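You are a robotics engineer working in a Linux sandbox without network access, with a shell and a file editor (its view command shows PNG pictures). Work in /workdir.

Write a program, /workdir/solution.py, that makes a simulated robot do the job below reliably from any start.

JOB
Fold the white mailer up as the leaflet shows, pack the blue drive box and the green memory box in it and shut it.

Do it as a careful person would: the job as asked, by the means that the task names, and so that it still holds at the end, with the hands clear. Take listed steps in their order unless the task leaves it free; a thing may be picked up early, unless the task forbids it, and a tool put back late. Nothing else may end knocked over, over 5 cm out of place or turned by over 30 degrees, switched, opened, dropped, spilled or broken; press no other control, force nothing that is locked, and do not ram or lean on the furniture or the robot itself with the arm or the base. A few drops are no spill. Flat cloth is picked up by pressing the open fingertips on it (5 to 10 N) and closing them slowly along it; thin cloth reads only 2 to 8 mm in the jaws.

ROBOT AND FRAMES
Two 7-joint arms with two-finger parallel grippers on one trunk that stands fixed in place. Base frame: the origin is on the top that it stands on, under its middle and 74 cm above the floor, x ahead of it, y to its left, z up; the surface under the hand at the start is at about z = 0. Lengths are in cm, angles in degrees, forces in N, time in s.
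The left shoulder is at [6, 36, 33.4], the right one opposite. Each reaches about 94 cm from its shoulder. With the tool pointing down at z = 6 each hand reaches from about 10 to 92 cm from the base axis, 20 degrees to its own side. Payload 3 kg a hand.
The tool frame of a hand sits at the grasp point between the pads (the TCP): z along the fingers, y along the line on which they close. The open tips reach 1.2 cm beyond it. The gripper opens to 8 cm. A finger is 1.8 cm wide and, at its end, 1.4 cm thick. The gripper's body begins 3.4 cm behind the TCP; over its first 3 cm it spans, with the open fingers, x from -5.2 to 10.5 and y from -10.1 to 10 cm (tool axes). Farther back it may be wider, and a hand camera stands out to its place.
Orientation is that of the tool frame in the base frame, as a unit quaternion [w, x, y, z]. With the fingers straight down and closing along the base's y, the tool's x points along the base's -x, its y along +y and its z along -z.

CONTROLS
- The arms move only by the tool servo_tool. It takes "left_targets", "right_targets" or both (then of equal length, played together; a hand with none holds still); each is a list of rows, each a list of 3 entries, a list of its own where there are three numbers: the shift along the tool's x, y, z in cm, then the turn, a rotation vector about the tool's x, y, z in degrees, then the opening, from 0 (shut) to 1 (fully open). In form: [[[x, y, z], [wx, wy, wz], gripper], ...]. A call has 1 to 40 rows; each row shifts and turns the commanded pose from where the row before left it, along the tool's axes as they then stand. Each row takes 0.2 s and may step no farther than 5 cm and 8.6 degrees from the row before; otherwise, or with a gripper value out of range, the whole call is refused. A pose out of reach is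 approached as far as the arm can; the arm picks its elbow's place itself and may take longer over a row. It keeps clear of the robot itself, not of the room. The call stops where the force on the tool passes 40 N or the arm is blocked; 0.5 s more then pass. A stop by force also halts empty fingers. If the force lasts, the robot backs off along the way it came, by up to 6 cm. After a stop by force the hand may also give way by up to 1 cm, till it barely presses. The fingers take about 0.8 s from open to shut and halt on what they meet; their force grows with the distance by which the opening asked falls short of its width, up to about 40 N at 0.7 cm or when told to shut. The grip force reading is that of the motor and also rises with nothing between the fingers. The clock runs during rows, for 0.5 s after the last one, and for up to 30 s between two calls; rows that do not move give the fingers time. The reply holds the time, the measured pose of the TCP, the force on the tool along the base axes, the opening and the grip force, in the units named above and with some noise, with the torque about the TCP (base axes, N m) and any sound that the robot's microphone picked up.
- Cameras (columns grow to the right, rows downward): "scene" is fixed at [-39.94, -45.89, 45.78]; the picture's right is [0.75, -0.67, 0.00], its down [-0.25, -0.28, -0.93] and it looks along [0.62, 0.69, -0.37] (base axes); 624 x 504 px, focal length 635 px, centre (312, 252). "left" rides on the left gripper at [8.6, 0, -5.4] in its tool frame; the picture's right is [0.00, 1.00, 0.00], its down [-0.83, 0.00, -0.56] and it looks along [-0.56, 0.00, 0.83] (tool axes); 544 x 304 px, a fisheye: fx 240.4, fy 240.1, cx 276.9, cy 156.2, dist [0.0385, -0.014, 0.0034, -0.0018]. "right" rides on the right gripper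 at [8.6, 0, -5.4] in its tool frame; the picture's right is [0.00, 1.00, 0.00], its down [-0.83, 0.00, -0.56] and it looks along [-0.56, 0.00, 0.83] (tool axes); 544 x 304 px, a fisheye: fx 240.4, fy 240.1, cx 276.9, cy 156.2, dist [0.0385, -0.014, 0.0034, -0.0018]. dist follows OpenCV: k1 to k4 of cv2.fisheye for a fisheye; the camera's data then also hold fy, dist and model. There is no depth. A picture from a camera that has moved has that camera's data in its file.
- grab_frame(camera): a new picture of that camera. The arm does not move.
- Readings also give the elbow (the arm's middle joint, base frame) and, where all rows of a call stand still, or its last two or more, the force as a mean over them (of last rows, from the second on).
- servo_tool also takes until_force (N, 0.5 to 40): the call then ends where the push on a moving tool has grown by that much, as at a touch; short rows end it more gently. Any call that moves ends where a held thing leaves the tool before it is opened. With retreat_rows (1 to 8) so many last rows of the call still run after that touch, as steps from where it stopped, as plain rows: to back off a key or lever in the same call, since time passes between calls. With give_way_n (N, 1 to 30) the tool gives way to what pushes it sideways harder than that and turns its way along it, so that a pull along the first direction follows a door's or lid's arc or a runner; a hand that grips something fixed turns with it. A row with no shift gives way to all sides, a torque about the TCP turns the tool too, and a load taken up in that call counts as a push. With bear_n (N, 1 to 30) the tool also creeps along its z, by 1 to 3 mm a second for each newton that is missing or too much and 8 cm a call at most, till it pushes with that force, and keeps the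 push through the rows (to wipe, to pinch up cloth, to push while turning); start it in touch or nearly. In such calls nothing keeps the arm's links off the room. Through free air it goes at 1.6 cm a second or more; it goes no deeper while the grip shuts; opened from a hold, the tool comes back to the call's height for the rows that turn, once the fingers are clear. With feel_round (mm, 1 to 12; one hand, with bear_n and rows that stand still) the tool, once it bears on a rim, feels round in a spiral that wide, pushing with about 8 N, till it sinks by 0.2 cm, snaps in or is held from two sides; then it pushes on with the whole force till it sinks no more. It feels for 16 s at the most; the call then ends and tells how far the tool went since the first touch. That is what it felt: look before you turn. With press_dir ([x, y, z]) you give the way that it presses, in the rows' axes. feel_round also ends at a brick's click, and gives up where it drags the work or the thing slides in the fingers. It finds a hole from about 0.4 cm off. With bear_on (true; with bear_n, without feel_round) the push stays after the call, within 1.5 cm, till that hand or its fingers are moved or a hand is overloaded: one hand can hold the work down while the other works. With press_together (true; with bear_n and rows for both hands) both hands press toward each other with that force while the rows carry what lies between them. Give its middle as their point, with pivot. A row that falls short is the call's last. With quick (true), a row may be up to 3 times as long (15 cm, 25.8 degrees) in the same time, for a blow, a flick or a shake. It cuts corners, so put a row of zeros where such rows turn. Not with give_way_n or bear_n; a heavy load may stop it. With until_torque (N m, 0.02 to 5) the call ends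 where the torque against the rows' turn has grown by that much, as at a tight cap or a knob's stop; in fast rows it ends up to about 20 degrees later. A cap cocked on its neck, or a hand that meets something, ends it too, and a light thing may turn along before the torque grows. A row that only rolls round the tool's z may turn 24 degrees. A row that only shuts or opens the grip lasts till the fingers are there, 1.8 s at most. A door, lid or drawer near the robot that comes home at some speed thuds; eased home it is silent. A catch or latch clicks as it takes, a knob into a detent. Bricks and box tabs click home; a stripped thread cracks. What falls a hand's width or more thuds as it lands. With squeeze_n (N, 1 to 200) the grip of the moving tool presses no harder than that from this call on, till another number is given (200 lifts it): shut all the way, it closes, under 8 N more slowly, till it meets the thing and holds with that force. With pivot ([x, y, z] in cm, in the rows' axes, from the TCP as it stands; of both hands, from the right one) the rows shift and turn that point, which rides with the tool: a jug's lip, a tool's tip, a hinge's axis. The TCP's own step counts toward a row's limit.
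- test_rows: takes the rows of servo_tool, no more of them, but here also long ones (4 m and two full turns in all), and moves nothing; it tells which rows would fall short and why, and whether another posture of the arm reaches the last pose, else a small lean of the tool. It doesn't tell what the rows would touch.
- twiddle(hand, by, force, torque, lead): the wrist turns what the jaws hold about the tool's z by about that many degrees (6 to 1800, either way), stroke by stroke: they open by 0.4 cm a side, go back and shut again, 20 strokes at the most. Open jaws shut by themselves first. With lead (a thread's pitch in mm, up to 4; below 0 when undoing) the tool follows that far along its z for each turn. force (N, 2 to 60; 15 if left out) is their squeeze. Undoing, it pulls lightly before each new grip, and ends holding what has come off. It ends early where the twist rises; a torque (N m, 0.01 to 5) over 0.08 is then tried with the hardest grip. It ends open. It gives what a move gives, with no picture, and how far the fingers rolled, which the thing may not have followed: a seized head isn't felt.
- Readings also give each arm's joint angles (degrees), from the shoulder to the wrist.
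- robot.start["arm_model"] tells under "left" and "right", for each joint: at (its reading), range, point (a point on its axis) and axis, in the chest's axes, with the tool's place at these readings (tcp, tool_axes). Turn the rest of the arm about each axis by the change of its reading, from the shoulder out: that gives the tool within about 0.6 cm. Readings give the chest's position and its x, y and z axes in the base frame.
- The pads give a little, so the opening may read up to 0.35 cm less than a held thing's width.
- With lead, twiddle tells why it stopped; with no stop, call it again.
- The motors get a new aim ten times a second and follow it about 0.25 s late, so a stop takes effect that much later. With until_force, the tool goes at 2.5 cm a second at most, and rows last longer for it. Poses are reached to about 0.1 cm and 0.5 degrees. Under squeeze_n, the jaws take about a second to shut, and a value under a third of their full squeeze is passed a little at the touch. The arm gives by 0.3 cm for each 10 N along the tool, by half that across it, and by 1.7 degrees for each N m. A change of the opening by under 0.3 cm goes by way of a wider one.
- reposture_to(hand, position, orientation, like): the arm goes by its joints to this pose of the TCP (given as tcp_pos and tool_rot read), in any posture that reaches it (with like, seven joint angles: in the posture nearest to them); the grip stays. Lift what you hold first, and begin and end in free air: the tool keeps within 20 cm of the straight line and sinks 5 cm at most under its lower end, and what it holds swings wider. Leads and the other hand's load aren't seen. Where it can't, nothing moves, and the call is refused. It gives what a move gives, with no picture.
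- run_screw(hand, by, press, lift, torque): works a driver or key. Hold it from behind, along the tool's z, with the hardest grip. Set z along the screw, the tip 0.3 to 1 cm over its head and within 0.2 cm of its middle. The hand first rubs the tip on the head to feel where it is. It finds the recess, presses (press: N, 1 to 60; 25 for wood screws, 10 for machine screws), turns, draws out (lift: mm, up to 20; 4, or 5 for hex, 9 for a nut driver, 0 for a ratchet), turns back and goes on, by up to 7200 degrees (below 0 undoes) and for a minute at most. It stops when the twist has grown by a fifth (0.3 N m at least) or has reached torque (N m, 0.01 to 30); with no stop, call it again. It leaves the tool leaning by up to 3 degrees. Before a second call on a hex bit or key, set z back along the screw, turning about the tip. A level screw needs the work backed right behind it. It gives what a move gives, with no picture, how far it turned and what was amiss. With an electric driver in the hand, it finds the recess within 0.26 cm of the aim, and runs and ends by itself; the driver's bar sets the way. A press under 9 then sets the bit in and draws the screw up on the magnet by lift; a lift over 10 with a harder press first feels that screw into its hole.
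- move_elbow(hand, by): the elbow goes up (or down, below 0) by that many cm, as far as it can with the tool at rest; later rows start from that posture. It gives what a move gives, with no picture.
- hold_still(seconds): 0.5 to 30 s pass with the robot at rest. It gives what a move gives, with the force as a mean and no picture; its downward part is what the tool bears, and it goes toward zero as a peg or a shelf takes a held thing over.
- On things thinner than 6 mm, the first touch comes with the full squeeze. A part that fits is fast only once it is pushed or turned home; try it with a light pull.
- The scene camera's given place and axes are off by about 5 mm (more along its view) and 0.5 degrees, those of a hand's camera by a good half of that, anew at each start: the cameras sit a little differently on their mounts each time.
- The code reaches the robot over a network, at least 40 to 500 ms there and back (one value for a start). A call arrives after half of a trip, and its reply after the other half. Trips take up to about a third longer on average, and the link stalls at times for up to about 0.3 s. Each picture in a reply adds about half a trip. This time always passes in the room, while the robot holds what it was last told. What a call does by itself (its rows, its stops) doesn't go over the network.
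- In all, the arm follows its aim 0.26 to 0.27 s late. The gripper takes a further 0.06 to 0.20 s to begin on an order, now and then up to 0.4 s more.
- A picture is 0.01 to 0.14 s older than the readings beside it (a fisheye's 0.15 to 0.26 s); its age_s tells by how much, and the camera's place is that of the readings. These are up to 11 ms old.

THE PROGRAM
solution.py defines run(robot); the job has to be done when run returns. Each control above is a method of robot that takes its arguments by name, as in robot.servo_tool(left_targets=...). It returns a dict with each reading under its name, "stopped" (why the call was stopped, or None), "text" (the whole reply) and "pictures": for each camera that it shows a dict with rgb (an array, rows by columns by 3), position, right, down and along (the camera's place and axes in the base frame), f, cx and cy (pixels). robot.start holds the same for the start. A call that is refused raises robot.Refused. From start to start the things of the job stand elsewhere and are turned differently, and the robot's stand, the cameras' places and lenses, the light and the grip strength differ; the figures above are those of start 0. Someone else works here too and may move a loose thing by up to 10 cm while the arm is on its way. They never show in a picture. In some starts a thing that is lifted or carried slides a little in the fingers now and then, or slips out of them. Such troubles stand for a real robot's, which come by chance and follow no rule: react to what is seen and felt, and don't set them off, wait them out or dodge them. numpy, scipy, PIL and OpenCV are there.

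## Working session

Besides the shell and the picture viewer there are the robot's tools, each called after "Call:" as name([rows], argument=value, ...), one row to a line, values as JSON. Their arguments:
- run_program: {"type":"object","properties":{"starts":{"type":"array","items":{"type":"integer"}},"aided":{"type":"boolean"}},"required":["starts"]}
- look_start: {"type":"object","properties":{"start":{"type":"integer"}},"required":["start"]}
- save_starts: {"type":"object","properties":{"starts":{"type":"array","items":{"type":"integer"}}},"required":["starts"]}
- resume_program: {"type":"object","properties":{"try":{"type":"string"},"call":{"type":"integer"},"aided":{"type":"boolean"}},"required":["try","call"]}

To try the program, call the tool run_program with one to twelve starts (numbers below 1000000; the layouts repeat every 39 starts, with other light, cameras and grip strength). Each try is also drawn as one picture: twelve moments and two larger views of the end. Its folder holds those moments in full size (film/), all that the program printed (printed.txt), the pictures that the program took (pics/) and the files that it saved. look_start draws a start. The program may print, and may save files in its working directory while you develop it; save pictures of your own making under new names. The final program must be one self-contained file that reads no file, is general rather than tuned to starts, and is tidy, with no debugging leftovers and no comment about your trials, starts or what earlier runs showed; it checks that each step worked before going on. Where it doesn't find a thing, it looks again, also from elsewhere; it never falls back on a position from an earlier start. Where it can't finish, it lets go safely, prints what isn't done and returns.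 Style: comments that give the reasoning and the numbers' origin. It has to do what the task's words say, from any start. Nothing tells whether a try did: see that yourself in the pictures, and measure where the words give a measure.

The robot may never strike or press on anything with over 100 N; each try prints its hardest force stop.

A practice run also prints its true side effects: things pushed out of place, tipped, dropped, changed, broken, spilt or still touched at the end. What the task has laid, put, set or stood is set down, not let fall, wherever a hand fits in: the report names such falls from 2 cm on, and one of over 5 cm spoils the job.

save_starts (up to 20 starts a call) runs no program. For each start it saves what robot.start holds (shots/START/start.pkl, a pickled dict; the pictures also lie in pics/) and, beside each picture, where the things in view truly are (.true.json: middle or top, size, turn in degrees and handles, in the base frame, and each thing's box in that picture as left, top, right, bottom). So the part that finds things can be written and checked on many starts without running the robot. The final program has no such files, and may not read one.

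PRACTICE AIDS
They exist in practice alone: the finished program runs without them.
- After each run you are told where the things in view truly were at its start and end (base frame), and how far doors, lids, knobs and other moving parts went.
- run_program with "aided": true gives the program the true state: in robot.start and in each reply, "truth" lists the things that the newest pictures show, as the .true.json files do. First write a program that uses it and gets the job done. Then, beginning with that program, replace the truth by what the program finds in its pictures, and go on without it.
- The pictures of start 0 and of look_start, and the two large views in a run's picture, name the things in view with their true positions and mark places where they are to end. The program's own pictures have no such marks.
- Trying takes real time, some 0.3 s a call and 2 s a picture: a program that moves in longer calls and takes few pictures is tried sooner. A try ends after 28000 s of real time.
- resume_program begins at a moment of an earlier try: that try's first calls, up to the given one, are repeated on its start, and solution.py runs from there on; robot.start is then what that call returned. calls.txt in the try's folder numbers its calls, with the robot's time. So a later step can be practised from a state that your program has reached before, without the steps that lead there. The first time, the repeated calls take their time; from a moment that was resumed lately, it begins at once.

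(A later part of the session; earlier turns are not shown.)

Call:
run_program(starts=[1189,1190,1191,1192,1193,1194,1195,1196,1197,1198,1199,1200], aided=false)

```text
start 1189: the program ran to its end; ended at 967 s after 339 calls; force stops 0; side effects: none; picture: runs/153_start1189/film.png
truly, at the start (base frame, cm): white mailer middle [12.7, -8.5, 0.2], turned -89.0 degrees; blue drive box middle [36.0, 21.8, 0.8], turned 101.0 degrees; white mailer inside top [13.1, -8.5, 0.3], turned -89.0 degrees; green memory box middle [34.1, -28.1, 0.8], turned -175.0 degrees; mailer leaflet middle [55.8, 12.7, 13.3], turned -85.0 degrees; mug middle [63.0, -45.0, 4.8], turned -50.0 degrees; insulating tape middle [66.0, -31.0, 1.0], turned -90.0 degrees; white mailer tuck flap middle [37.0, -8.0, 0.2], turned to -0.0 degrees (shut 90.0, open 0.0); white mailer left lid wing middle [29.1, 1.7, 0.2], turned to 0.0 degrees (shut 90.0, open 0.0); white mailer right lid wing middle [29.5, -18.0, 0.2], turned to 0.0 degrees (shut 90.0, open 0.0); white mailer lid middle [29.2, -8.1, 0.2], turned to -0.0 degrees (shut 90.0, open 0.0)
truly, at the end (base frame, cm): white mailer left wall top middle [26.3, -18.3, 6.1], turned to 89.3 degrees (shut 90.0, open 0.0); white mailer left outer wall middle [26.3, -18.6, 3.1], turned to 89.5 degrees (shut 90.0, open 0.0); white mailer left lid wing middle [26.1, -17.5, 3.8], turned to 90.6 degrees (shut 90.0, open 0.0); white mailer left inner wall middle [26.2, -17.9, 3.2], turned to 90.0 degrees (shut 90.0, open 0.0)
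truly, parts that move: white mailer tuck flap turns from 90 (shut) to 0 (open) degrees: -0 at the start, -0 to 102.1 on the way, 89.6 at the end; white mailer left lid wing turns from 90 (shut) to 0 (open) degrees: 0 at the start, -1.4 to 157.6 on the way, 90.6 at the end; white mailer right lid wing turns from 90 (shut) to 0 (open) degrees: 0 at the start, 0 to 155.9 on the way, 89.5 at the end; white mailer lid turns from 90 (shut) to 0 (open) degrees: -0 at the start, -1.8 to 89.5 on the way, 89.5 at the end; white mailer right inner wall turns from 90 (shut) to 0 (open) degrees: 0 at the start, 0 to 110.4 on the way, 91.8 at the end; white mailer left inner wall turns from 90 (shut) to 0 (open) degrees: 0 at the start, 0 to 109.8 on the way, 90 at the end; white mailer left wall top turns from 90 (shut) to 0 (open) degrees: 0 at the start, -0.7 to 90.5 on the way, 89.3 at the end; white mailer left back ear turns from 90 (shut) to 0 (open) degrees: 0 at the start, 0 to 143.8 on the way, 89.5 at the end
Done: find the things
Done: fold the mailer
Done: pack the two boxes
Done: shut the mailer

start 1190: the program ran to its end; ended at 1106 s after 372 calls; force stops 0; side effects: none; picture: runs/153_start1190/film.png
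truly, at the start (base frame, cm): white mailer middle [14.5, -14.8, 0.2], turned -116.0 degrees; blue drive box middle [3.8, 15.9, 0.8], turned 11.0 degrees; white mailer inside top [14.9, -15.0, 0.3], turned -116.0 degrees; green memory box middle [25.4, -46.3, 0.8], turned 103.0 degrees; mailer leaflet middle [55.9, -6.2, 13.3], turned -77.0 degrees; white mailer left lid wing middle [33.7, -13.3, 0.2], turned to 0.0 degrees (shut 90.0, open 0.0); white mailer tuck flap middle [36.3, -25.6, 0.2], turned to -0.0 degrees (shut 90.0, open 0.0); white mailer left back ear middle [26.7, -8.7, 0.2], turned to 0.0 degrees (shut 90.0, open 0.0); white mailer lid middle [29.3, -22.2, 0.2], turned to -0.0 degrees (shut 90.0, open 0.0)
truly, at the end (base frame, cm): white mailer left wall top middle [26.3, -18.1, 6.1], turned to 88.2 degrees (shut 90.0, open 0.0); white mailer left outer wall middle [26.4, -18.4, 3.1], turned to 89.5 degrees (shut 90.0, open 0.0); white mailer left lid wing middle [26.2, -17.3, 3.9], turned to 89.5 degrees (shut 90.0, open 0.0); white mailer left inner wall middle [26.3, -17.7, 3.2], turned to 91.1 degrees (shut 90.0, open 0.0)
truly, parts that move: white mailer left lid wing turns from 90 (shut) to 0 (open) degrees: 0 at the start, -0.8 to 156.2 on the way, 89.5 at the end; white mailer tuck flap turns from 90 (shut) to 0 (open) degrees: -0 at the start, -0 to 101.9 on the way, 90.6 at the end; white mailer left back ear turns from 90 (shut) to 0 (open) degrees: 0 at the start, 0 to 144 on the way, 89.5 at the end; white mailer lid turns from 90 (shut) to 0 (open) degrees: -0 at the start, -2.2 to 88.3 on the way, 88.3 at the end; white mailer right lid wing turns from 90 (shut) to 0 (open) degrees: 0 at the start, 0 to 163.4 on the way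, 94.2 at the end; white mailer right back ear turns from 90 (shut) to 0 (open) degrees: 0 at the start, 0 to 144.5 on the way, 89.5 at the end; white mailer left inner wall turns from 90 (shut) to 0 (open) degrees: 0 at the start, 0 to 111.4 on the way, 91.1 at the end; white mailer left wall top turns from 90 (shut) to 0 (open) degrees: 0 at the start, -0.6 to 90.7 on the way, 88.2 at the end
Done: find the things
setting the green box aside: the box has been moved
Done: fold the mailer
Done: pack the two boxes
Done: shut the mailer

start 1191: the program ran to its end; ended at 978 s after 325 calls; force stops 0; side effects: none; picture: runs/153_start1191/film.png
truly, at the start (base frame, cm): white mailer middle [25.3, 1.3, 0.2], turned 67.0 degrees; blue drive box middle [27.8, -34.3, 0.8], turned 80.0 degrees; white mailer inside top [24.9, 1.5, 0.3], turned 67.0 degrees; green memory box middle [19.4, 27.6, 0.8], turned -57.0 degrees; white mailer left front ear middle [28.7, -11.9, 0.2], turned to -0.0 degrees (shut 90.0, open 0.0); white mailer front wall middle [32.9, -1.9, 0.2], turned to 0.0 degrees (shut 90.0, open 0.0); white mailer right inner wall middle [32.3, 18.2, 0.2], turned to 0.0 degrees (shut 90.0, open 0.0); white mailer right front ear middle [37.0, 8.2, 0.2], turned to -0.0 degrees (shut 90.0, open 0.0); white mailer right wall top middle [31.1, 15.2, 0.2], turned to 0.0 degrees (shut 90.0, open 0.0); white mailer right outer wall middle [29.8, 12.2, 0.2], turned to -0.0 degrees (shut 90.0, open 0.0); white mailer left outer wall middle [20.7, -9.6, 0.2], turned to -0.0 degrees (shut 90.0, open 0.0); white mailer left wall top middle [19.5, -12.6, 0.2], turned to 0.0 degrees (shut 90.0, open 0.0)
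truly, at the end (base frame, cm): white mailer left wall top middle [23.4, -17.3, 6.1], turned to 84.8 degrees (shut 90.0, open 0.0); white mailer left lid wing middle [23.8, -16.6, 3.9], turned to 88.9 degrees (shut 90.0, open 0.0); white mailer left outer wall middle [23.2, -17.5, 3.1], turned to 89.5 degrees (shut 90.0, open 0.0); white mailer left inner wall middle [23.6, -16.9, 3.2], turned to 94.4 degrees (shut 90.0, open 0.0)
truly, parts that move: white mailer left front ear turns from 90 (shut) to 0 (open) degrees: -0 at the start, -0 to 143.3 on the way, 89.4 at the end; white mailer front wall turns from 90 (shut) to 0 (open) degrees: 0 at the start, -0.3 to 87.3 on the way, 84 at the end; white mailer right inner wall turns from 90 (shut) to 0 (open) degrees: 0 at the start, 0 to 109.9 on the way, 90.2 at the end; white mailer right front ear turns from 90 (shut) to 0 (open) degrees: -0 at the start, -0 to 143.3 on the way, 89.4 at the end; white mailer right wall top turns from 90 (shut) to 0 (open) degrees: 0 at the start, 0 to 97.8 on the way, 89.1 at the end; white mailer right outer wall turns from 90 (shut) to 0 (open) degrees: -0 at the start, -0 to 90.4 on the way, 89.5 at the end; white mailer left outer wall turns from 90 (shut) to 0 (open) degrees: -0 at the start, -0.1 to 90.4 on the way, 89.5 at the end; white mailer left wall top turns from 90 (shut) to 0 (open) degrees: 0 at the start, -0.7 to 89.9 on the way, 84.8 at the end
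Done: find the things
Done: fold the mailer
Done: pack the two boxes
Done: shut the mailer

start 1192: the program ran to its end; ended at 1182 s after 374 calls; force stops 0; side effects: none; picture: runs/153_start1192/film.png
truly, at the start (base frame, cm): white mailer middle [13.0, 11.4, 0.2], turned -82.0 degrees; blue drive box middle [25.4, 35.8, 0.8], turned -45.0 degrees; white mailer inside top [13.4, 11.4, 0.3], turned -82.0 degrees; green memory box middle [3.6, -16.1, 0.8], turned 77.0 degrees; mailer leaflet middle [53.2, 15.3, 13.3], turned -72.0 degrees; insulating tape middle [66.0, -21.0, 1.0], turned -90.0 degrees; white mailer tuck flap middle [37.2, 14.6, 0.2], turned to -0.0 degrees (shut 90.0, open 0.0); white mailer right lid wing middle [30.8, 3.8, 0.2], turned to 0.0 degrees (shut 90.0, open 0.0)
truly, at the end (base frame, cm): white mailer middle [26.9, 4.6, 0.2], turned 95.0 degrees; blue drive box middle [38.1, 39.9, 0.8], turned 90.0 degrees; white mailer inside top [26.5, 4.6, 0.3], turned 95.0 degrees; green memory box middle [26.8, 4.6, 1.1], turned 5.0 degrees; white mailer right lid wing middle [19.3, 13.8, 11.3], turned to 0.2 degrees (shut 90.0, open 0.0); white mailer right wall top middle [26.1, 13.1, 6.1], turned to 88.2 degrees (shut 90.0, open 0.0)
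truly, parts that move: white mailer tuck flap turns from 90 (shut) to 0 (open) degrees: -0 at the start, -0 to -0 on the way, 0 at the end; white mailer right lid wing turns from 90 (shut) to 0 (open) degrees: 0 at the start, 0 to 0.2 on the way, 0.2 at the end; white mailer left lid wing turns from 90 (shut) to 0 (open) degrees: 0 at the start, -0.9 to 0.3 on the way, -0.8 at the end; white mailer left back ear turns from 90 (shut) to 0 (open) degrees: 0 at the start, 0 to 142.4 on the way, 89.4 at the end; white mailer left inner wall turns from 90 (shut) to 0 (open) degrees: 0 at the start, 0 to 109.9 on the way, 93.6 at the end; white mailer back wall turns from 90 (shut) to 0 (open) degrees: -0 at the start, -0 to 87.5 on the way, 83.6 at the end; white mailer lid turns from 90 (shut) to 0 (open) degrees: -0 at the start, -1.7 to 0.1 on the way, -0.6 at the end; white mailer left outer wall turns from 90 (shut) to 0 (open) degrees: -0 at the start, -0 to 90.3 on the way, 89.5 at the end
Done: find the things
Done: fold the mailer
Gave up on packing the blue box.  Not done: pack the two boxes, shut the mailer.

start 1193: the program ran to its end; ended at 1027 s after 367 calls; force stops 2, the hardest at 40 N; side effects: none; picture: runs/153_start1193/film.png
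truly, at the start (base frame, cm): white mailer middle [13.1, 10.4, 0.2], turned -86.0 degrees; blue drive box middle [28.4, 35.5, 0.8], turned 110.0 degrees; white mailer inside top [13.5, 10.4, 0.3], turned -86.0 degrees; green memory box middle [13.9, -18.6, 0.8], turned 28.0 degrees; mailer leaflet middle [51.4, 18.2, 13.3], turned -97.0 degrees; white mailer tuck flap middle [37.4, 12.0, 0.2], turned to -0.0 degrees (shut 90.0, open 0.0); white mailer right lid wing middle [30.3, 1.7, 0.2], turned to 0.0 degrees (shut 90.0, open 0.0); white mailer lid middle [29.6, 11.5, 0.2], turned to -0.0 degrees (shut 90.0, open 0.0); white mailer left lid wing middle [29.0, 21.3, 0.2], turned to 0.0 degrees (shut 90.0, open 0.0); white mailer right back ear middle [22.0, 0.1, 0.2], turned to 0.0 degrees (shut 90.0, open 0.0); white mailer back wall middle [21.4, 11.0, 0.2], turned to -0.0 degrees (shut 90.0, open 0.0); white mailer left back ear middle [20.6, 21.8, 0.2], turned to 0.0 degrees (shut 90.0, open 0.0); insulating tape middle [66.0, -21.0, 1.0], turned -90.0 degrees; white mailer left inner wall middle [11.9, 28.7, 0.2], turned to 0.0 degrees (shut 90.0, open 0.0); white mailer left wall top middle [12.1, 25.5, 0.2], turned to 0.0 degrees (shut 90.0, open 0.0); white mailer right outer wall middle [13.9, -1.4, 0.2], turned to -0.0 degrees (shut 90.0, open 0.0)
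truly, at the end (base frame, cm): white mailer left wall top middle [26.1, -18.4, 6.1], turned to 88.4 degrees (shut 90.0, open 0.0); white mailer left outer wall middle [26.1, -18.7, 3.1], turned to 89.5 degrees (shut 90.0, open 0.0); white mailer left lid wing middle [25.9, -17.5, 3.9], turned to 92.5 degrees (shut 90.0, open 0.0); white mailer left inner wall middle [26.0, -18.0, 3.2], turned to 90.9 degrees (shut 90.0, open 0.0); mailer leaflet middle [51.4, 18.2, 13.3], turned -97.0 degrees
truly, parts that move: white mailer tuck flap turns from 90 (shut) to 0 (open) degrees: -0 at the start, -0 to 99.6 on the way, 90.4 at the end; white mailer right lid wing turns from 90 (shut) to 0 (open) degrees: 0 at the start, 0 to 162.6 on the way, 90.7 at the end; white mailer lid turns from 90 (shut) to 0 (open) degrees: -0 at the start, -1.5 to 88.5 on the way, 88.5 at the end; white mailer left lid wing turns from 90 (shut) to 0 (open) degrees: 0 at the start, 0 to 160.9 on the way, 92.5 at the end; white mailer right back ear turns from 90 (shut) to 0 (open) degrees: 0 at the start, 0 to 141.5 on the way, 89.5 at the end; white mailer back wall turns from 90 (shut) to 0 (open) degrees: -0 at the start, -0.1 to 91.3 on the way, 91.2 at the end; white mailer left back ear turns from 90 (shut) to 0 (open) degrees: 0 at the start, 0 to 141.2 on the way, 89.5 at the end; white mailer left inner wall turns from 90 (shut) to 0 (open) degrees: 0 at the start, -0.6 to 111 on the way, 90.9 at the end
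Done: find the things
setting the green box aside: the box is not in the jaws
Done: fold the mailer
Done: pack the two boxes
Done: shut the mailer

start 1194: the program ran to its end; ended at 940 s after 350 calls; force stops 0; side effects: none; picture: runs/153_start1194/film.png
truly, at the start (base frame, cm): white mailer middle [22.1, 0.7, 0.2], turned 120.0 degrees; blue drive box middle [22.5, -26.7, 0.8], turned 25.0 degrees; white mailer inside top [21.8, 0.5, 0.3], turned 120.0 degrees; green memory box middle [27.1, 45.0, 0.8], turned -103.0 degrees; white mailer left front ear middle [34.6, -4.6, 0.2], turned to -0.0 degrees (shut 90.0, open 0.0); white mailer left inner wall middle [31.2, -15.2, 0.2], turned to 0.0 degrees (shut 90.0, open 0.0)
truly, at the end (base frame, cm): white mailer left wall top middle [24.2, -16.9, 6.1], turned to 85.6 degrees (shut 90.0, open 0.0); white mailer left lid wing middle [24.6, -16.2, 3.9], turned to 89.1 degrees (shut 90.0, open 0.0); white mailer left outer wall middle [24.0, -17.2, 3.1], turned to 89.5 degrees (shut 90.0, open 0.0); white mailer left inner wall middle [24.3, -16.5, 3.2], turned to 93.7 degrees (shut 90.0, open 0.0)
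truly, parts that move: white mailer left front ear turns from 90 (shut) to 0 (open) degrees: -0 at the start, -0 to 144.4 on the way, 89.4 at the end; white mailer left inner wall turns from 90 (shut) to 0 (open) degrees: 0 at the start, 0 to 112 on the way, 93.7 at the end; white mailer right front ear turns from 90 (shut) to 0 (open) degrees: -0 at the start, -0 to 142.8 on the way, 89.4 at the end; white mailer right wall top turns from 90 (shut) to 0 (open) degrees: 0 at the start, 0 to 98.1 on the way, 89.2 at the end; white mailer right outer wall turns from 90 (shut) to 0 (open) degrees: -0 at the start, -0.1 to 90.5 on the way, 89.5 at the end; white mailer right inner wall turns from 90 (shut) to 0 (open) degrees: 0 at the start, 0 to 112.1 on the way, 90.1 at the end; white mailer right back ear turns from 90 (shut) to 0 (open) degrees: 0 at the start, 0 to 144.3 on the way, 89.5 at the end; white mailer front wall turns from 90 (shut) to 0 (open) degrees: 0 at the start, -0.3 to 90.4 on the way, 84 at the end
Done: find the things
Done: fold the mailer
Done: pack the two boxes
Done: shut the mailer

start 1195: the program ran to its end; ended at 997 s after 335 calls; force stops 0; side effects: none; picture: runs/153_start1195/film.png
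truly, at the start (base frame, cm): white mailer middle [17.7, 0.1, 0.2], turned 106.0 degrees; blue drive box middle [20.2, -30.4, 0.8], turned 145.0 degrees; white mailer inside top [17.3, 0.0, 0.3], turned 106.0 degrees; green memory box middle [18.2, 26.3, 0.8], turned 159.0 degrees; white mailer left front ear middle [28.5, -8.1, 0.2], turned to -0.0 degrees (shut 90.0, open 0.0); white mailer left inner wall middle [22.6, -17.5, 0.2], turned to 0.0 degrees (shut 90.0, open 0.0); white mailer left wall top middle [21.7, -14.4, 0.2], turned to 0.0 degrees (shut 90.0, open 0.0)
truly, at the end (base frame, cm): white mailer middle [27.6, -9.8, 0.2], turned 60.0 degrees; white mailer left wall top middle [23.3, -17.2, 6.1], turned to 86.4 degrees (shut 90.0, open 0.0); white mailer left front ear middle [26.2, -18.8, 3.2], turned to 89.4 degrees (shut 90.0, open 0.0); white mailer left outer wall middle [23.2, -17.5, 3.1], turned to 89.5 degrees (shut 90.0, open 0.0); white mailer left inner wall middle [23.5, -16.8, 3.2], turned to 92.9 degrees (shut 90.0, open 0.0); white mailer left lid wing middle [23.2, -16.1, 3.8], turned to 90.6 degrees (shut 90.0, open 0.0)
truly, parts that move: white mailer left front ear turns from 90 (shut) to 0 (open) degrees: -0 at the start, -0 to 143.9 on the way, 89.4 at the end; white mailer left inner wall turns from 90 (shut) to 0 (open) degrees: 0 at the start, 0 to 109.6 on the way, 92.9 at the end; white mailer left wall top turns from 90 (shut) to 0 (open) degrees: 0 at the start, -0.7 to 90.4 on the way, 86.4 at the end; white mailer right front ear turns from 90 (shut) to 0 (open) degrees: -0 at the start, -0 to 142.3 on the way, 89.4 at the end; white mailer right wall top turns from 90 (shut) to 0 (open) degrees: 0 at the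 start, 0 to 98 on the way, 89.4 at the end; white mailer right outer wall turns from 90 (shut) to 0 (open) degrees: -0 at the start, -0 to 90.5 on the way, 89.5 at the end; white mailer right inner wall turns from 90 (shut) to 0 (open) degrees: 0 at the start, 0 to 110 on the way, 89.9 at the end; white mailer front wall turns from 90 (shut) to 0 (open) degrees: 0 at the start, -0.4 to 86.8 on the way, 84.1 at the end
Done: find the things
Done: fold the mailer
packing the blue box: the box has been moved
Done: pack the two boxes
Done: shut the mailer

start 1196: the program ran to its end; ended at 1000 s after 347 calls; force stops 1, the hardest at 40 N; side effects: none; picture: runs/153_start1196/film.png
truly, at the start (base frame, cm): white mailer middle [4.0, -18.9, 0.2], turned -77.0 degrees; blue drive box middle [12.4, 17.8, 0.8], turned 46.0 degrees; white mailer inside top [4.4, -18.9, 0.3], turned -77.0 degrees; green memory box middle [21.8, -35.9, 0.8], turned 129.0 degrees; mailer leaflet middle [51.1, -18.3, 13.3], turned -81.0 degrees; insulating tape middle [61.0, -46.0, 1.0], turned -90.0 degrees; white mailer tuck flap middle [27.8, -13.6, 0.2], turned to -0.0 degrees (shut 90.0, open 0.0)
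truly, at the end (base frame, cm): white mailer left wall top middle [26.2, -18.5, 6.1], turned to 88.9 degrees (shut 90.0, open 0.0); white mailer left outer wall middle [26.3, -18.8, 3.1], turned to 89.5 degrees (shut 90.0, open 0.0); white mailer left lid wing middle [26.0, -17.5, 3.9], turned to 94.2 degrees (shut 90.0, open 0.0); white mailer left inner wall middle [26.1, -18.1, 3.2], turned to 90.4 degrees (shut 90.0, open 0.0); mailer leaflet middle [51.1, -18.3, 13.3], turned -81.0 degrees; mug middle [58.0, -60.0, 4.8], turned -50.0 degrees
truly, parts that move: white mailer tuck flap turns from 90 (shut) to 0 (open) degrees: -0 at the start, -0 to 102.1 on the way, 90.4 at the end; white mailer right lid wing turns from 90 (shut) to 0 (open) degrees: 0 at the start, 0 to 160.2 on the way, 91.9 at the end; white mailer right back ear turns from 90 (shut) to 0 (open) degrees: 0 at the start, -0.1 to 145.7 on the way, 89.4 at the end; white mailer left lid wing turns from 90 (shut) to 0 (open) degrees: 0 at the start, -0.8 to 164.7 on the way, 94.2 at the end; white mailer left back ear turns from 90 (shut) to 0 (open) degrees: 0 at the start, 0 to 144.8 on the way, 89.5 at the end; white mailer left inner wall turns from 90 (shut) to 0 (open) degrees: 0 at the start, -0.1 to 111.5 on the way, 90.4 at the end; white mailer left wall top turns from 90 (shut) to 0 (open) degrees: 0 at the start, -0.8 to 89.9 on the way, 88.9 at the end; white mailer left outer wall turns from 90 (shut) to 0 (open) degrees: -0 at the start, -0 to 90.4 on the way, 89.5 at the end
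Done: find the things
setting the blue box aside: the box is not in the jaws
Done: fold the mailer
Done: pack the two boxes
Done: shut the mailer

start 1197: the program ran to its end; ended at 1034 s after 359 calls; force stops 0; side effects: none; picture: runs/153_start1197/film.png
truly, at the start (base frame, cm): white mailer middle [12.0, -19.3, 0.2], turned -108.0 degrees; blue drive box middle [13.7, 16.4, 0.8], turned -154.0 degrees; white mailer inside top [12.4, -19.4, 0.3], turned -108.0 degrees; green memory box middle [23.8, -55.3, 0.8], turned -173.0 degrees; mailer leaflet middle [51.4, -12.2, 13.3], turned -75.0 degrees; white mailer left lid wing middle [30.8, -15.0, 0.2], turned to 0.0 degrees (shut 90.0, open 0.0); white mailer left back ear middle [23.2, -11.4, 0.2], turned to 0.0 degrees (shut 90.0, open 0.0); white mailer tuck flap middle [35.2, -26.7, 0.2], turned to -0.0 degrees (shut 90.0, open 0.0); white mailer lid middle [27.8, -24.3, 0.2], turned to -0.0 degrees (shut 90.0, open 0.0); white mailer left inner wall middle [17.6, -1.8, 0.2], turned to 0.0 degrees (shut 90.0, open 0.0); white mailer left wall top middle [16.7, -4.9, 0.2], turned to 0.0 degrees (shut 90.0, open 0.0); white mailer left outer wall middle [15.6, -8.0, 0.2], turned to -0.0 degrees (shut 90.0, open 0.0); white mailer back wall middle [20.0, -21.8, 0.2], turned to -0.0 degrees (shut 90.0, open 0.0)
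truly, at the end (base frame, cm): white mailer left wall top middle [26.1, -18.1, 6.1], turned to 87.7 degrees (shut 90.0, open 0.0); white mailer left outer wall middle [26.2, -18.4, 3.1], turned to 89.5 degrees (shut 90.0, open 0.0); white mailer left lid wing middle [25.9, -17.2, 3.8], turned to 93.2 degrees (shut 90.0, open 0.0); white mailer left inner wall middle [26.0, -17.7, 3.2], turned to 91.6 degrees (shut 90.0, open 0.0)
truly, parts that move: white mailer left lid wing turns from 90 (shut) to 0 (open) degrees: 0 at the start, -0.2 to 162.4 on the way, 93.2 at the end; white mailer left back ear turns from 90 (shut) to 0 (open) degrees: 0 at the start, 0 to 143.2 on the way, 89.5 at the end; white mailer tuck flap turns from 90 (shut) to 0 (open) degrees: -0 at the start, -0 to 101.4 on the way, 89.6 at the end; white mailer lid turns from 90 (shut) to 0 (open) degrees: -0 at the start, -2.4 to 89.5 on the way, 89.5 at the end; white mailer left inner wall turns from 90 (shut) to 0 (open) degrees: 0 at the start, 0 to 111.9 on the way, 91.6 at the end; white mailer left wall top turns from 90 (shut) to 0 (open) degrees: 0 at the start, -0.8 to 89.4 on the way, 87.7 at the end; white mailer left outer wall turns from 90 (shut) to 0 (open) degrees: -0 at the start, -0 to 90.3 on the way, 89.5 at the end; white mailer back wall turns from 90 (shut) to 0 (open) degrees: -0 at the start, -0 to 91.3 on the way, 91.3 at the end
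Done: find the things
Done: fold the mailer
Done: pack the two boxes
Done: shut the mailer

start 1198: the program ran to its end; ended at 1007 s after 353 calls; force stops 0; side effects: none; picture: runs/153_start1198/film.png
truly, at the start (base frame, cm): white mailer middle [27.9, 5.3, 0.2], turned 53.0 degrees; blue drive box middle [23.3, -32.9, 0.8], turned 100.0 degrees; white mailer inside top [27.6, 5.5, 0.3], turned 53.0 degrees; green memory box middle [29.1, 29.9, 0.8], turned 18.0 degrees; white mailer right inner wall middle [38.9, 19.9, 0.2], turned to 0.0 degrees (shut 90.0, open 0.0); white mailer right wall top middle [36.9, 17.4, 0.2], turned to 0.0 degrees (shut 90.0, open 0.0); white mailer right outer wall middle [35.0, 14.7, 0.2], turned to -0.0 degrees (shut 90.0, open 0.0); white mailer front wall middle [34.5, 0.3, 0.2], turned to 0.0 degrees (shut 90.0, open 0.0); white mailer right front ear middle [41.0, 9.0, 0.2], turned to -0.0 degrees (shut 90.0, open 0.0); white mailer right back ear middle [27.8, 18.9, 0.2], turned to 0.0 degrees (shut 90.0, open 0.0); white mailer left front ear middle [27.9, -8.3, 0.2], turned to -0.0 degrees (shut 90.0, open 0.0); white mailer right lid wing middle [20.5, 23.2, 0.2], turned to 0.0 degrees (shut 90.0, open 0.0)
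truly, at the end (base frame, cm): white mailer left wall top middle [23.7, -17.0, 6.1], turned to 84.8 degrees (shut 90.0, open 0.0); white mailer left outer wall middle [23.6, -17.3, 3.1], turned to 89.5 degrees (shut 90.0, open 0.0); white mailer left lid wing middle [24.2, -16.2, 3.8], turned to 93.6 degrees (shut 90.0, open 0.0); white mailer left inner wall middle [23.9, -16.7, 3.2], turned to 94.5 degrees (shut 90.0, open 0.0)
truly, parts that move: white mailer right inner wall turns from 90 (shut) to 0 (open) degrees: 0 at the start, -0.5 to 109.3 on the way, 90.5 at the end; white mailer right wall top turns from 90 (shut) to 0 (open) degrees: 0 at the start, 0 to 98.1 on the way, 88.8 at the end; white mailer right outer wall turns from 90 (shut) to 0 (open) degrees: -0 at the start, -0 to 90.5 on the way, 89.5 at the end; white mailer front wall turns from 90 (shut) to 0 (open) degrees: 0 at the start, -0.1 to 89.1 on the way, 83.9 at the end; white mailer right front ear turns from 90 (shut) to 0 (open) degrees: -0 at the start, -0 to 143.2 on the way, 89.4 at the end; white mailer right back ear turns from 90 (shut) to 0 (open) degrees: 0 at the start, 0 to 143.2 on the way, 89.5 at the end; white mailer left front ear turns from 90 (shut) to 0 (open) degrees: -0 at the start, -0 to 143 on the way, 89.4 at the end; white mailer right lid wing turns from 90 (shut) to 0 (open) degrees: 0 at the start, 0 to 162.4 on the way, 93.7 at the end
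Done: find the things
Done: fold the mailer
Done: pack the two boxes
Done: shut the mailer

start 1199: the program ran to its end; ended at 1016 s after 354 calls; force stops 1, the hardest at 40 N; side effects: none; picture: runs/153_start1199/film.png
truly, at the start (base frame, cm): white mailer middle [9.7, -16.1, 0.2], turned -79.0 degrees; blue drive box middle [17.4, 19.1, 0.8], turned -117.0 degrees; white mailer inside top [10.1, -16.1, 0.3], turned -79.0 degrees; green memory box middle [22.6, -54.3, 0.8], turned -19.0 degrees; mailer leaflet middle [58.1, -11.0, 13.3], turned -81.0 degrees; white mailer tuck flap middle [33.6, -11.3, 0.2], turned to -0.0 degrees (shut 90.0, open 0.0)
truly, at the end (base frame, cm): white mailer left wall top middle [24.3, -17.1, 6.1], turned to 86.9 degrees (shut 90.0, open 0.0); white mailer left lid wing middle [24.7, -16.4, 3.9], turned to 90.1 degrees (shut 90.0, open 0.0); white mailer left outer wall middle [24.1, -17.4, 3.1], turned to 89.5 degrees (shut 90.0, open 0.0); white mailer left inner wall middle [24.5, -16.8, 3.2], turned to 92.4 degrees (shut 90.0, open 0.0)
truly, parts that move: white mailer tuck flap turns from 90 (shut) to 0 (open) degrees: -0 at the start, -0 to 99.9 on the way, 90.3 at the end; white mailer right inner wall turns from 90 (shut) to 0 (open) degrees: 0 at the start, 0 to 108.7 on the way, 89.6 at the end; white mailer right lid wing turns from 90 (shut) to 0 (open) degrees: 0 at the start, 0 to 161.1 on the way, 92.9 at the end; white mailer right back ear turns from 90 (shut) to 0 (open) degrees: 0 at the start, 0 to 141.9 on the way, 89.5 at the end; white mailer right wall top turns from 90 (shut) to 0 (open) degrees: 0 at the start, 0 to 98.2 on the way, 89.7 at the end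; white mailer right outer wall turns from 90 (shut) to 0 (open) degrees: -0 at the start, -0 to 90.4 on the way, 89.5 at the end; white mailer left lid wing turns from 90 (shut) to 0 (open) degrees: 0 at the start, -0.5 to 157.3 on the way, 90.1 at the end; white mailer left inner wall turns from 90 (shut) to 0 (open) degrees: 0 at the start, 0 to 109.9 on the way, 92.4 at the end
Done: find the things
Done: fold the mailer
Done: pack the two boxes
Done: shut the mailer

start 1200: the program ran to its end; ended at 947 s after 318 calls; force stops 0; side effects: none; picture: runs/153_start1200/film.png
truly, at the start (base frame, cm): white mailer middle [26.7, 14.5, 0.2], turned 89.0 degrees; white mailer inside top [26.3, 14.5, 0.3], turned 89.0 degrees; green memory box middle [33.4, 43.1, 0.8], turned -13.0 degrees; white mailer right inner wall middle [26.9, 32.8, 0.2], turned to 0.0 degrees (shut 90.0, open 0.0); white mailer left front ear middle [34.8, 3.6, 0.2], turned to -0.0 degrees (shut 90.0, open 0.0); white mailer right wall top middle [26.8, 29.6, 0.2], turned to 0.0 degrees (shut 90.0, open 0.0); white mailer right front ear middle [35.0, 25.3, 0.2], turned to -0.0 degrees (shut 90.0, open 0.0); white mailer right outer wall middle [26.8, 26.3, 0.2], turned to -0.0 degrees (shut 90.0, open 0.0); white mailer front wall middle [35.0, 14.4, 0.2], turned to 0.0 degrees (shut 90.0, open 0.0)
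truly, at the end (base frame, cm): white mailer left wall top middle [23.7, -17.3, 6.1], turned to 84.7 degrees (shut 90.0, open 0.0); white mailer left outer wall middle [23.5, -17.6, 3.1], turned to 89.5 degrees (shut 90.0, open 0.0); white mailer left lid wing middle [24.2, -16.5, 3.8], turned to 93.4 degrees (shut 90.0, open 0.0); white mailer left inner wall middle [23.9, -17.0, 3.2], turned to 94.5 degrees (shut 90.0, open 0.0)
truly, parts that move: white mailer right inner wall turns from 90 (shut) to 0 (open) degrees: 0 at the start, 0 to 107.9 on the way, 90.4 at the end; white mailer left front ear turns from 90 (shut) to 0 (open) degrees: -0 at the start, -0 to 144.1 on the way, 89.4 at the end; white mailer right wall top turns from 90 (shut) to 0 (open) degrees: 0 at the start, 0 to 98 on the way, 88.9 at the end; white mailer right front ear turns from 90 (shut) to 0 (open) degrees: -0 at the start, -0 to 142.8 on the way, 89.4 at the end; white mailer right outer wall turns from 90 (shut) to 0 (open) degrees: -0 at the start, -0 to 90.4 on the way, 89.5 at the end; white mailer front wall turns from 90 (shut) to 0 (open) degrees: 0 at the start, -0.1 to 87.5 on the way, 83.8 at the end; white mailer right back ear turns from 90 (shut) to 0 (open) degrees: 0 at the start, 0 to 141.1 on the way, 89.5 at the end; white mailer back wall turns from 90 (shut) to 0 (open) degrees: -0 at the start, -0.1 to 91.3 on the way, 91.3 at the end
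Done: find the things
Done: fold the mailer
Done: pack the two boxes
Done: shut the mailer
```

```bash
cd /workdir && cat runs/153_start1192/printed.txt; tail -n 130 runs/153_start1192/calls.txt | cut -c1-200; ls runs/153_start1192/pics | tail -n 60 | tr '\n' ' '; wc -l src/*
```

```text
Done: find the things
Done: fold the mailer
Gave up on packing the blue box.  Not done: pack the two boxes, shut the mailer.
245 703.2 s servo_tool
246 704.9 s servo_tool
247 706.5 s servo_tool
248 707.7 s servo_tool
249 710.5 s servo_tool
250 712.7 s servo_tool
251 714.1 s servo_tool
252 715.3 s servo_tool
253 719.1 s reposture_to
254 721.5 s reposture_to
255 723.0 s reposture_to
256 726.3 s reposture_to
257 726.7 s grab_frame
258 728.7 s servo_tool
259 732.5 s reposture_to
260 734.5 s reposture_to
261 734.8 s grab_frame
262 740.6 s servo_tool
263 743.0 s servo_tool
264 745.7 s servo_tool
265 748.9 s servo_tool
266 754.5 s servo_tool
267 756.3 s reposture_to
268 758.7 s reposture_to
269 760.0 s reposture_to
270 760.3 s grab_frame
271 781.4 s servo_tool
272 784.1 s reposture_to
273 786.0 s reposture_to
274 788.3 s reposture_to
275 788.5 s grab_frame
276 794.6 s servo_tool
277 796.0 s servo_tool
278 797.4 s servo_tool
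279 799.0 s servo_tool
280 803.9 s servo_tool
281 804.2 s grab_frame
282 813.9 s servo_tool
283 815.2 s reposture_to
284 815.5 s grab_frame
285 821.6 s servo_tool
286 825.9 s servo_tool
287 828.4 s servo_tool
288 833.3 s servo_tool
289 838.1 s servo_tool
290 838.4 s grab_frame
291 862.8 s servo_tool
292 864.6 s reposture_to
293 866.9 s reposture_to
294 869.4 s reposture_to
295 869.6 s grab_frame
296 875.7 s servo_tool
297 877.1 s servo_tool
298 878.5 s servo_tool
299 880.1 s servo_tool
300 884.9 s servo_tool
301 885.2 s grab_frame
302 893.3 s servo_tool
303 894.6 s reposture_to
304 894.8 s grab_frame
305 900.8 s servo_tool
306 904.8 s servo_tool
307 907.4 s servo_tool
308 912.1 s servo_tool
309 917.2 s servo_tool
310 917.4 s grab_frame
311 938.7 s servo_tool
312 941.7 s reposture_to
313 945.8 s reposture_to
314 946.0 s grab_frame
315 952.0 s servo_tool
316 953.4 s servo_tool
317 954.9 s servo_tool
318 956.5 s servo_tool
319 961.2 s servo_tool
320 961.5 s grab_frame
321 969.9 s servo_tool
322 971.3 s reposture_to
323 971.6 s grab_frame
324 977.6 s servo_tool
325 981.6 s servo_tool
326 984.1 s servo_tool
327 989.0 s servo_tool
328 993.9 s servo_tool
329 994.1 s grab_frame
330 1018.9 s servo_tool
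331 1022.8 s reposture_to
332 1026.1 s reposture_to
333 1026.4 s grab_frame
334 1032.5 s servo_tool
335 1036.4 s servo_tool
336 1038.4 s servo_tool
337 1042.6 s servo_tool
338 1047.4 s servo_tool
339 1047.8 s grab_frame
340 1062.0 s servo_tool
341 1064.0 s reposture_to
342 1068.1 s reposture_to
343 1068.4 s grab_frame
344 1074.2 s servo_tool
345 1077.4 s servo_tool
346 1079.5 s servo_tool
347 1083.2 s servo_tool
348 1088.0 s servo_tool
349 1088.3 s grab_frame
350 1111.5 s servo_tool
351 1113.4 s reposture_to
352 1116.1 s reposture_to
353 1118.2 s reposture_to
354 1118.5 s grab_frame
355 1124.7 s servo_tool
356 1126.0 s servo_tool
357 1127.4 s servo_tool
358 1129.0 s servo_tool
359 1133.9 s servo_tool
360 1134.2 s grab_frame
361 1149.1 s servo_tool
362 1150.4 s reposture_to
363 1150.7 s grab_frame
364 1156.7 s servo_tool
365 1160.7 s servo_tool
366 1163.2 s servo_tool
367 1167.9 s servo_tool
368 1172.7 s servo_tool
369 1173.0 s grab_frame
370 1174.4 s servo_tool
371 1176.0 s servo_tool
372 1177.8 s servo_tool
373 1179.2 s reposture_to
374 1181.8 s reposture_to
208_left.json 208_left.png 224_left.json 224_left.png 226_left.json 226_left.png 250_left.json 250_left.png 257_left.json 257_left.png 276_right.json 276_right.png 278_right.json 278_right.png 305_right.json 305_right.png 309_right.json 309_right.png 319_right.json 319_right.png 325_left.json 325_left.png 331_left.json 331_left.png 334_left.json 334_left.png 341_left.json 341_left.png 347_left.json 347_left.png 353_left.json 353_left.png 356_left.json 356_left.png 363_left.json 363_left.png 367_left.json 367_left.png 373_left.json 373_left.png 377_left.json 377_left.png 383_left.json 383_left.png 388_left.json 388_left.png 394_left.json 394_left.png 398_left.json 398_left.png 405_left.json 405_left.png 410_left.json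 410_left.png 416_left.json 416_left.png 420_left.json 420_left.png 426_left.json 426_left.png    110 src/a_head.py
    97 src/b_arm.py
    90 src/c_card.py
   188 src/d_plan.py
   157 src/e_rig.py
   340 src/f_see.py
   305 src/g_strokes.py
   265 src/h_bench.py
   326 src/i_move.py
   296 src/j_job.py
    14 src/k_run.py
  2188 total
```

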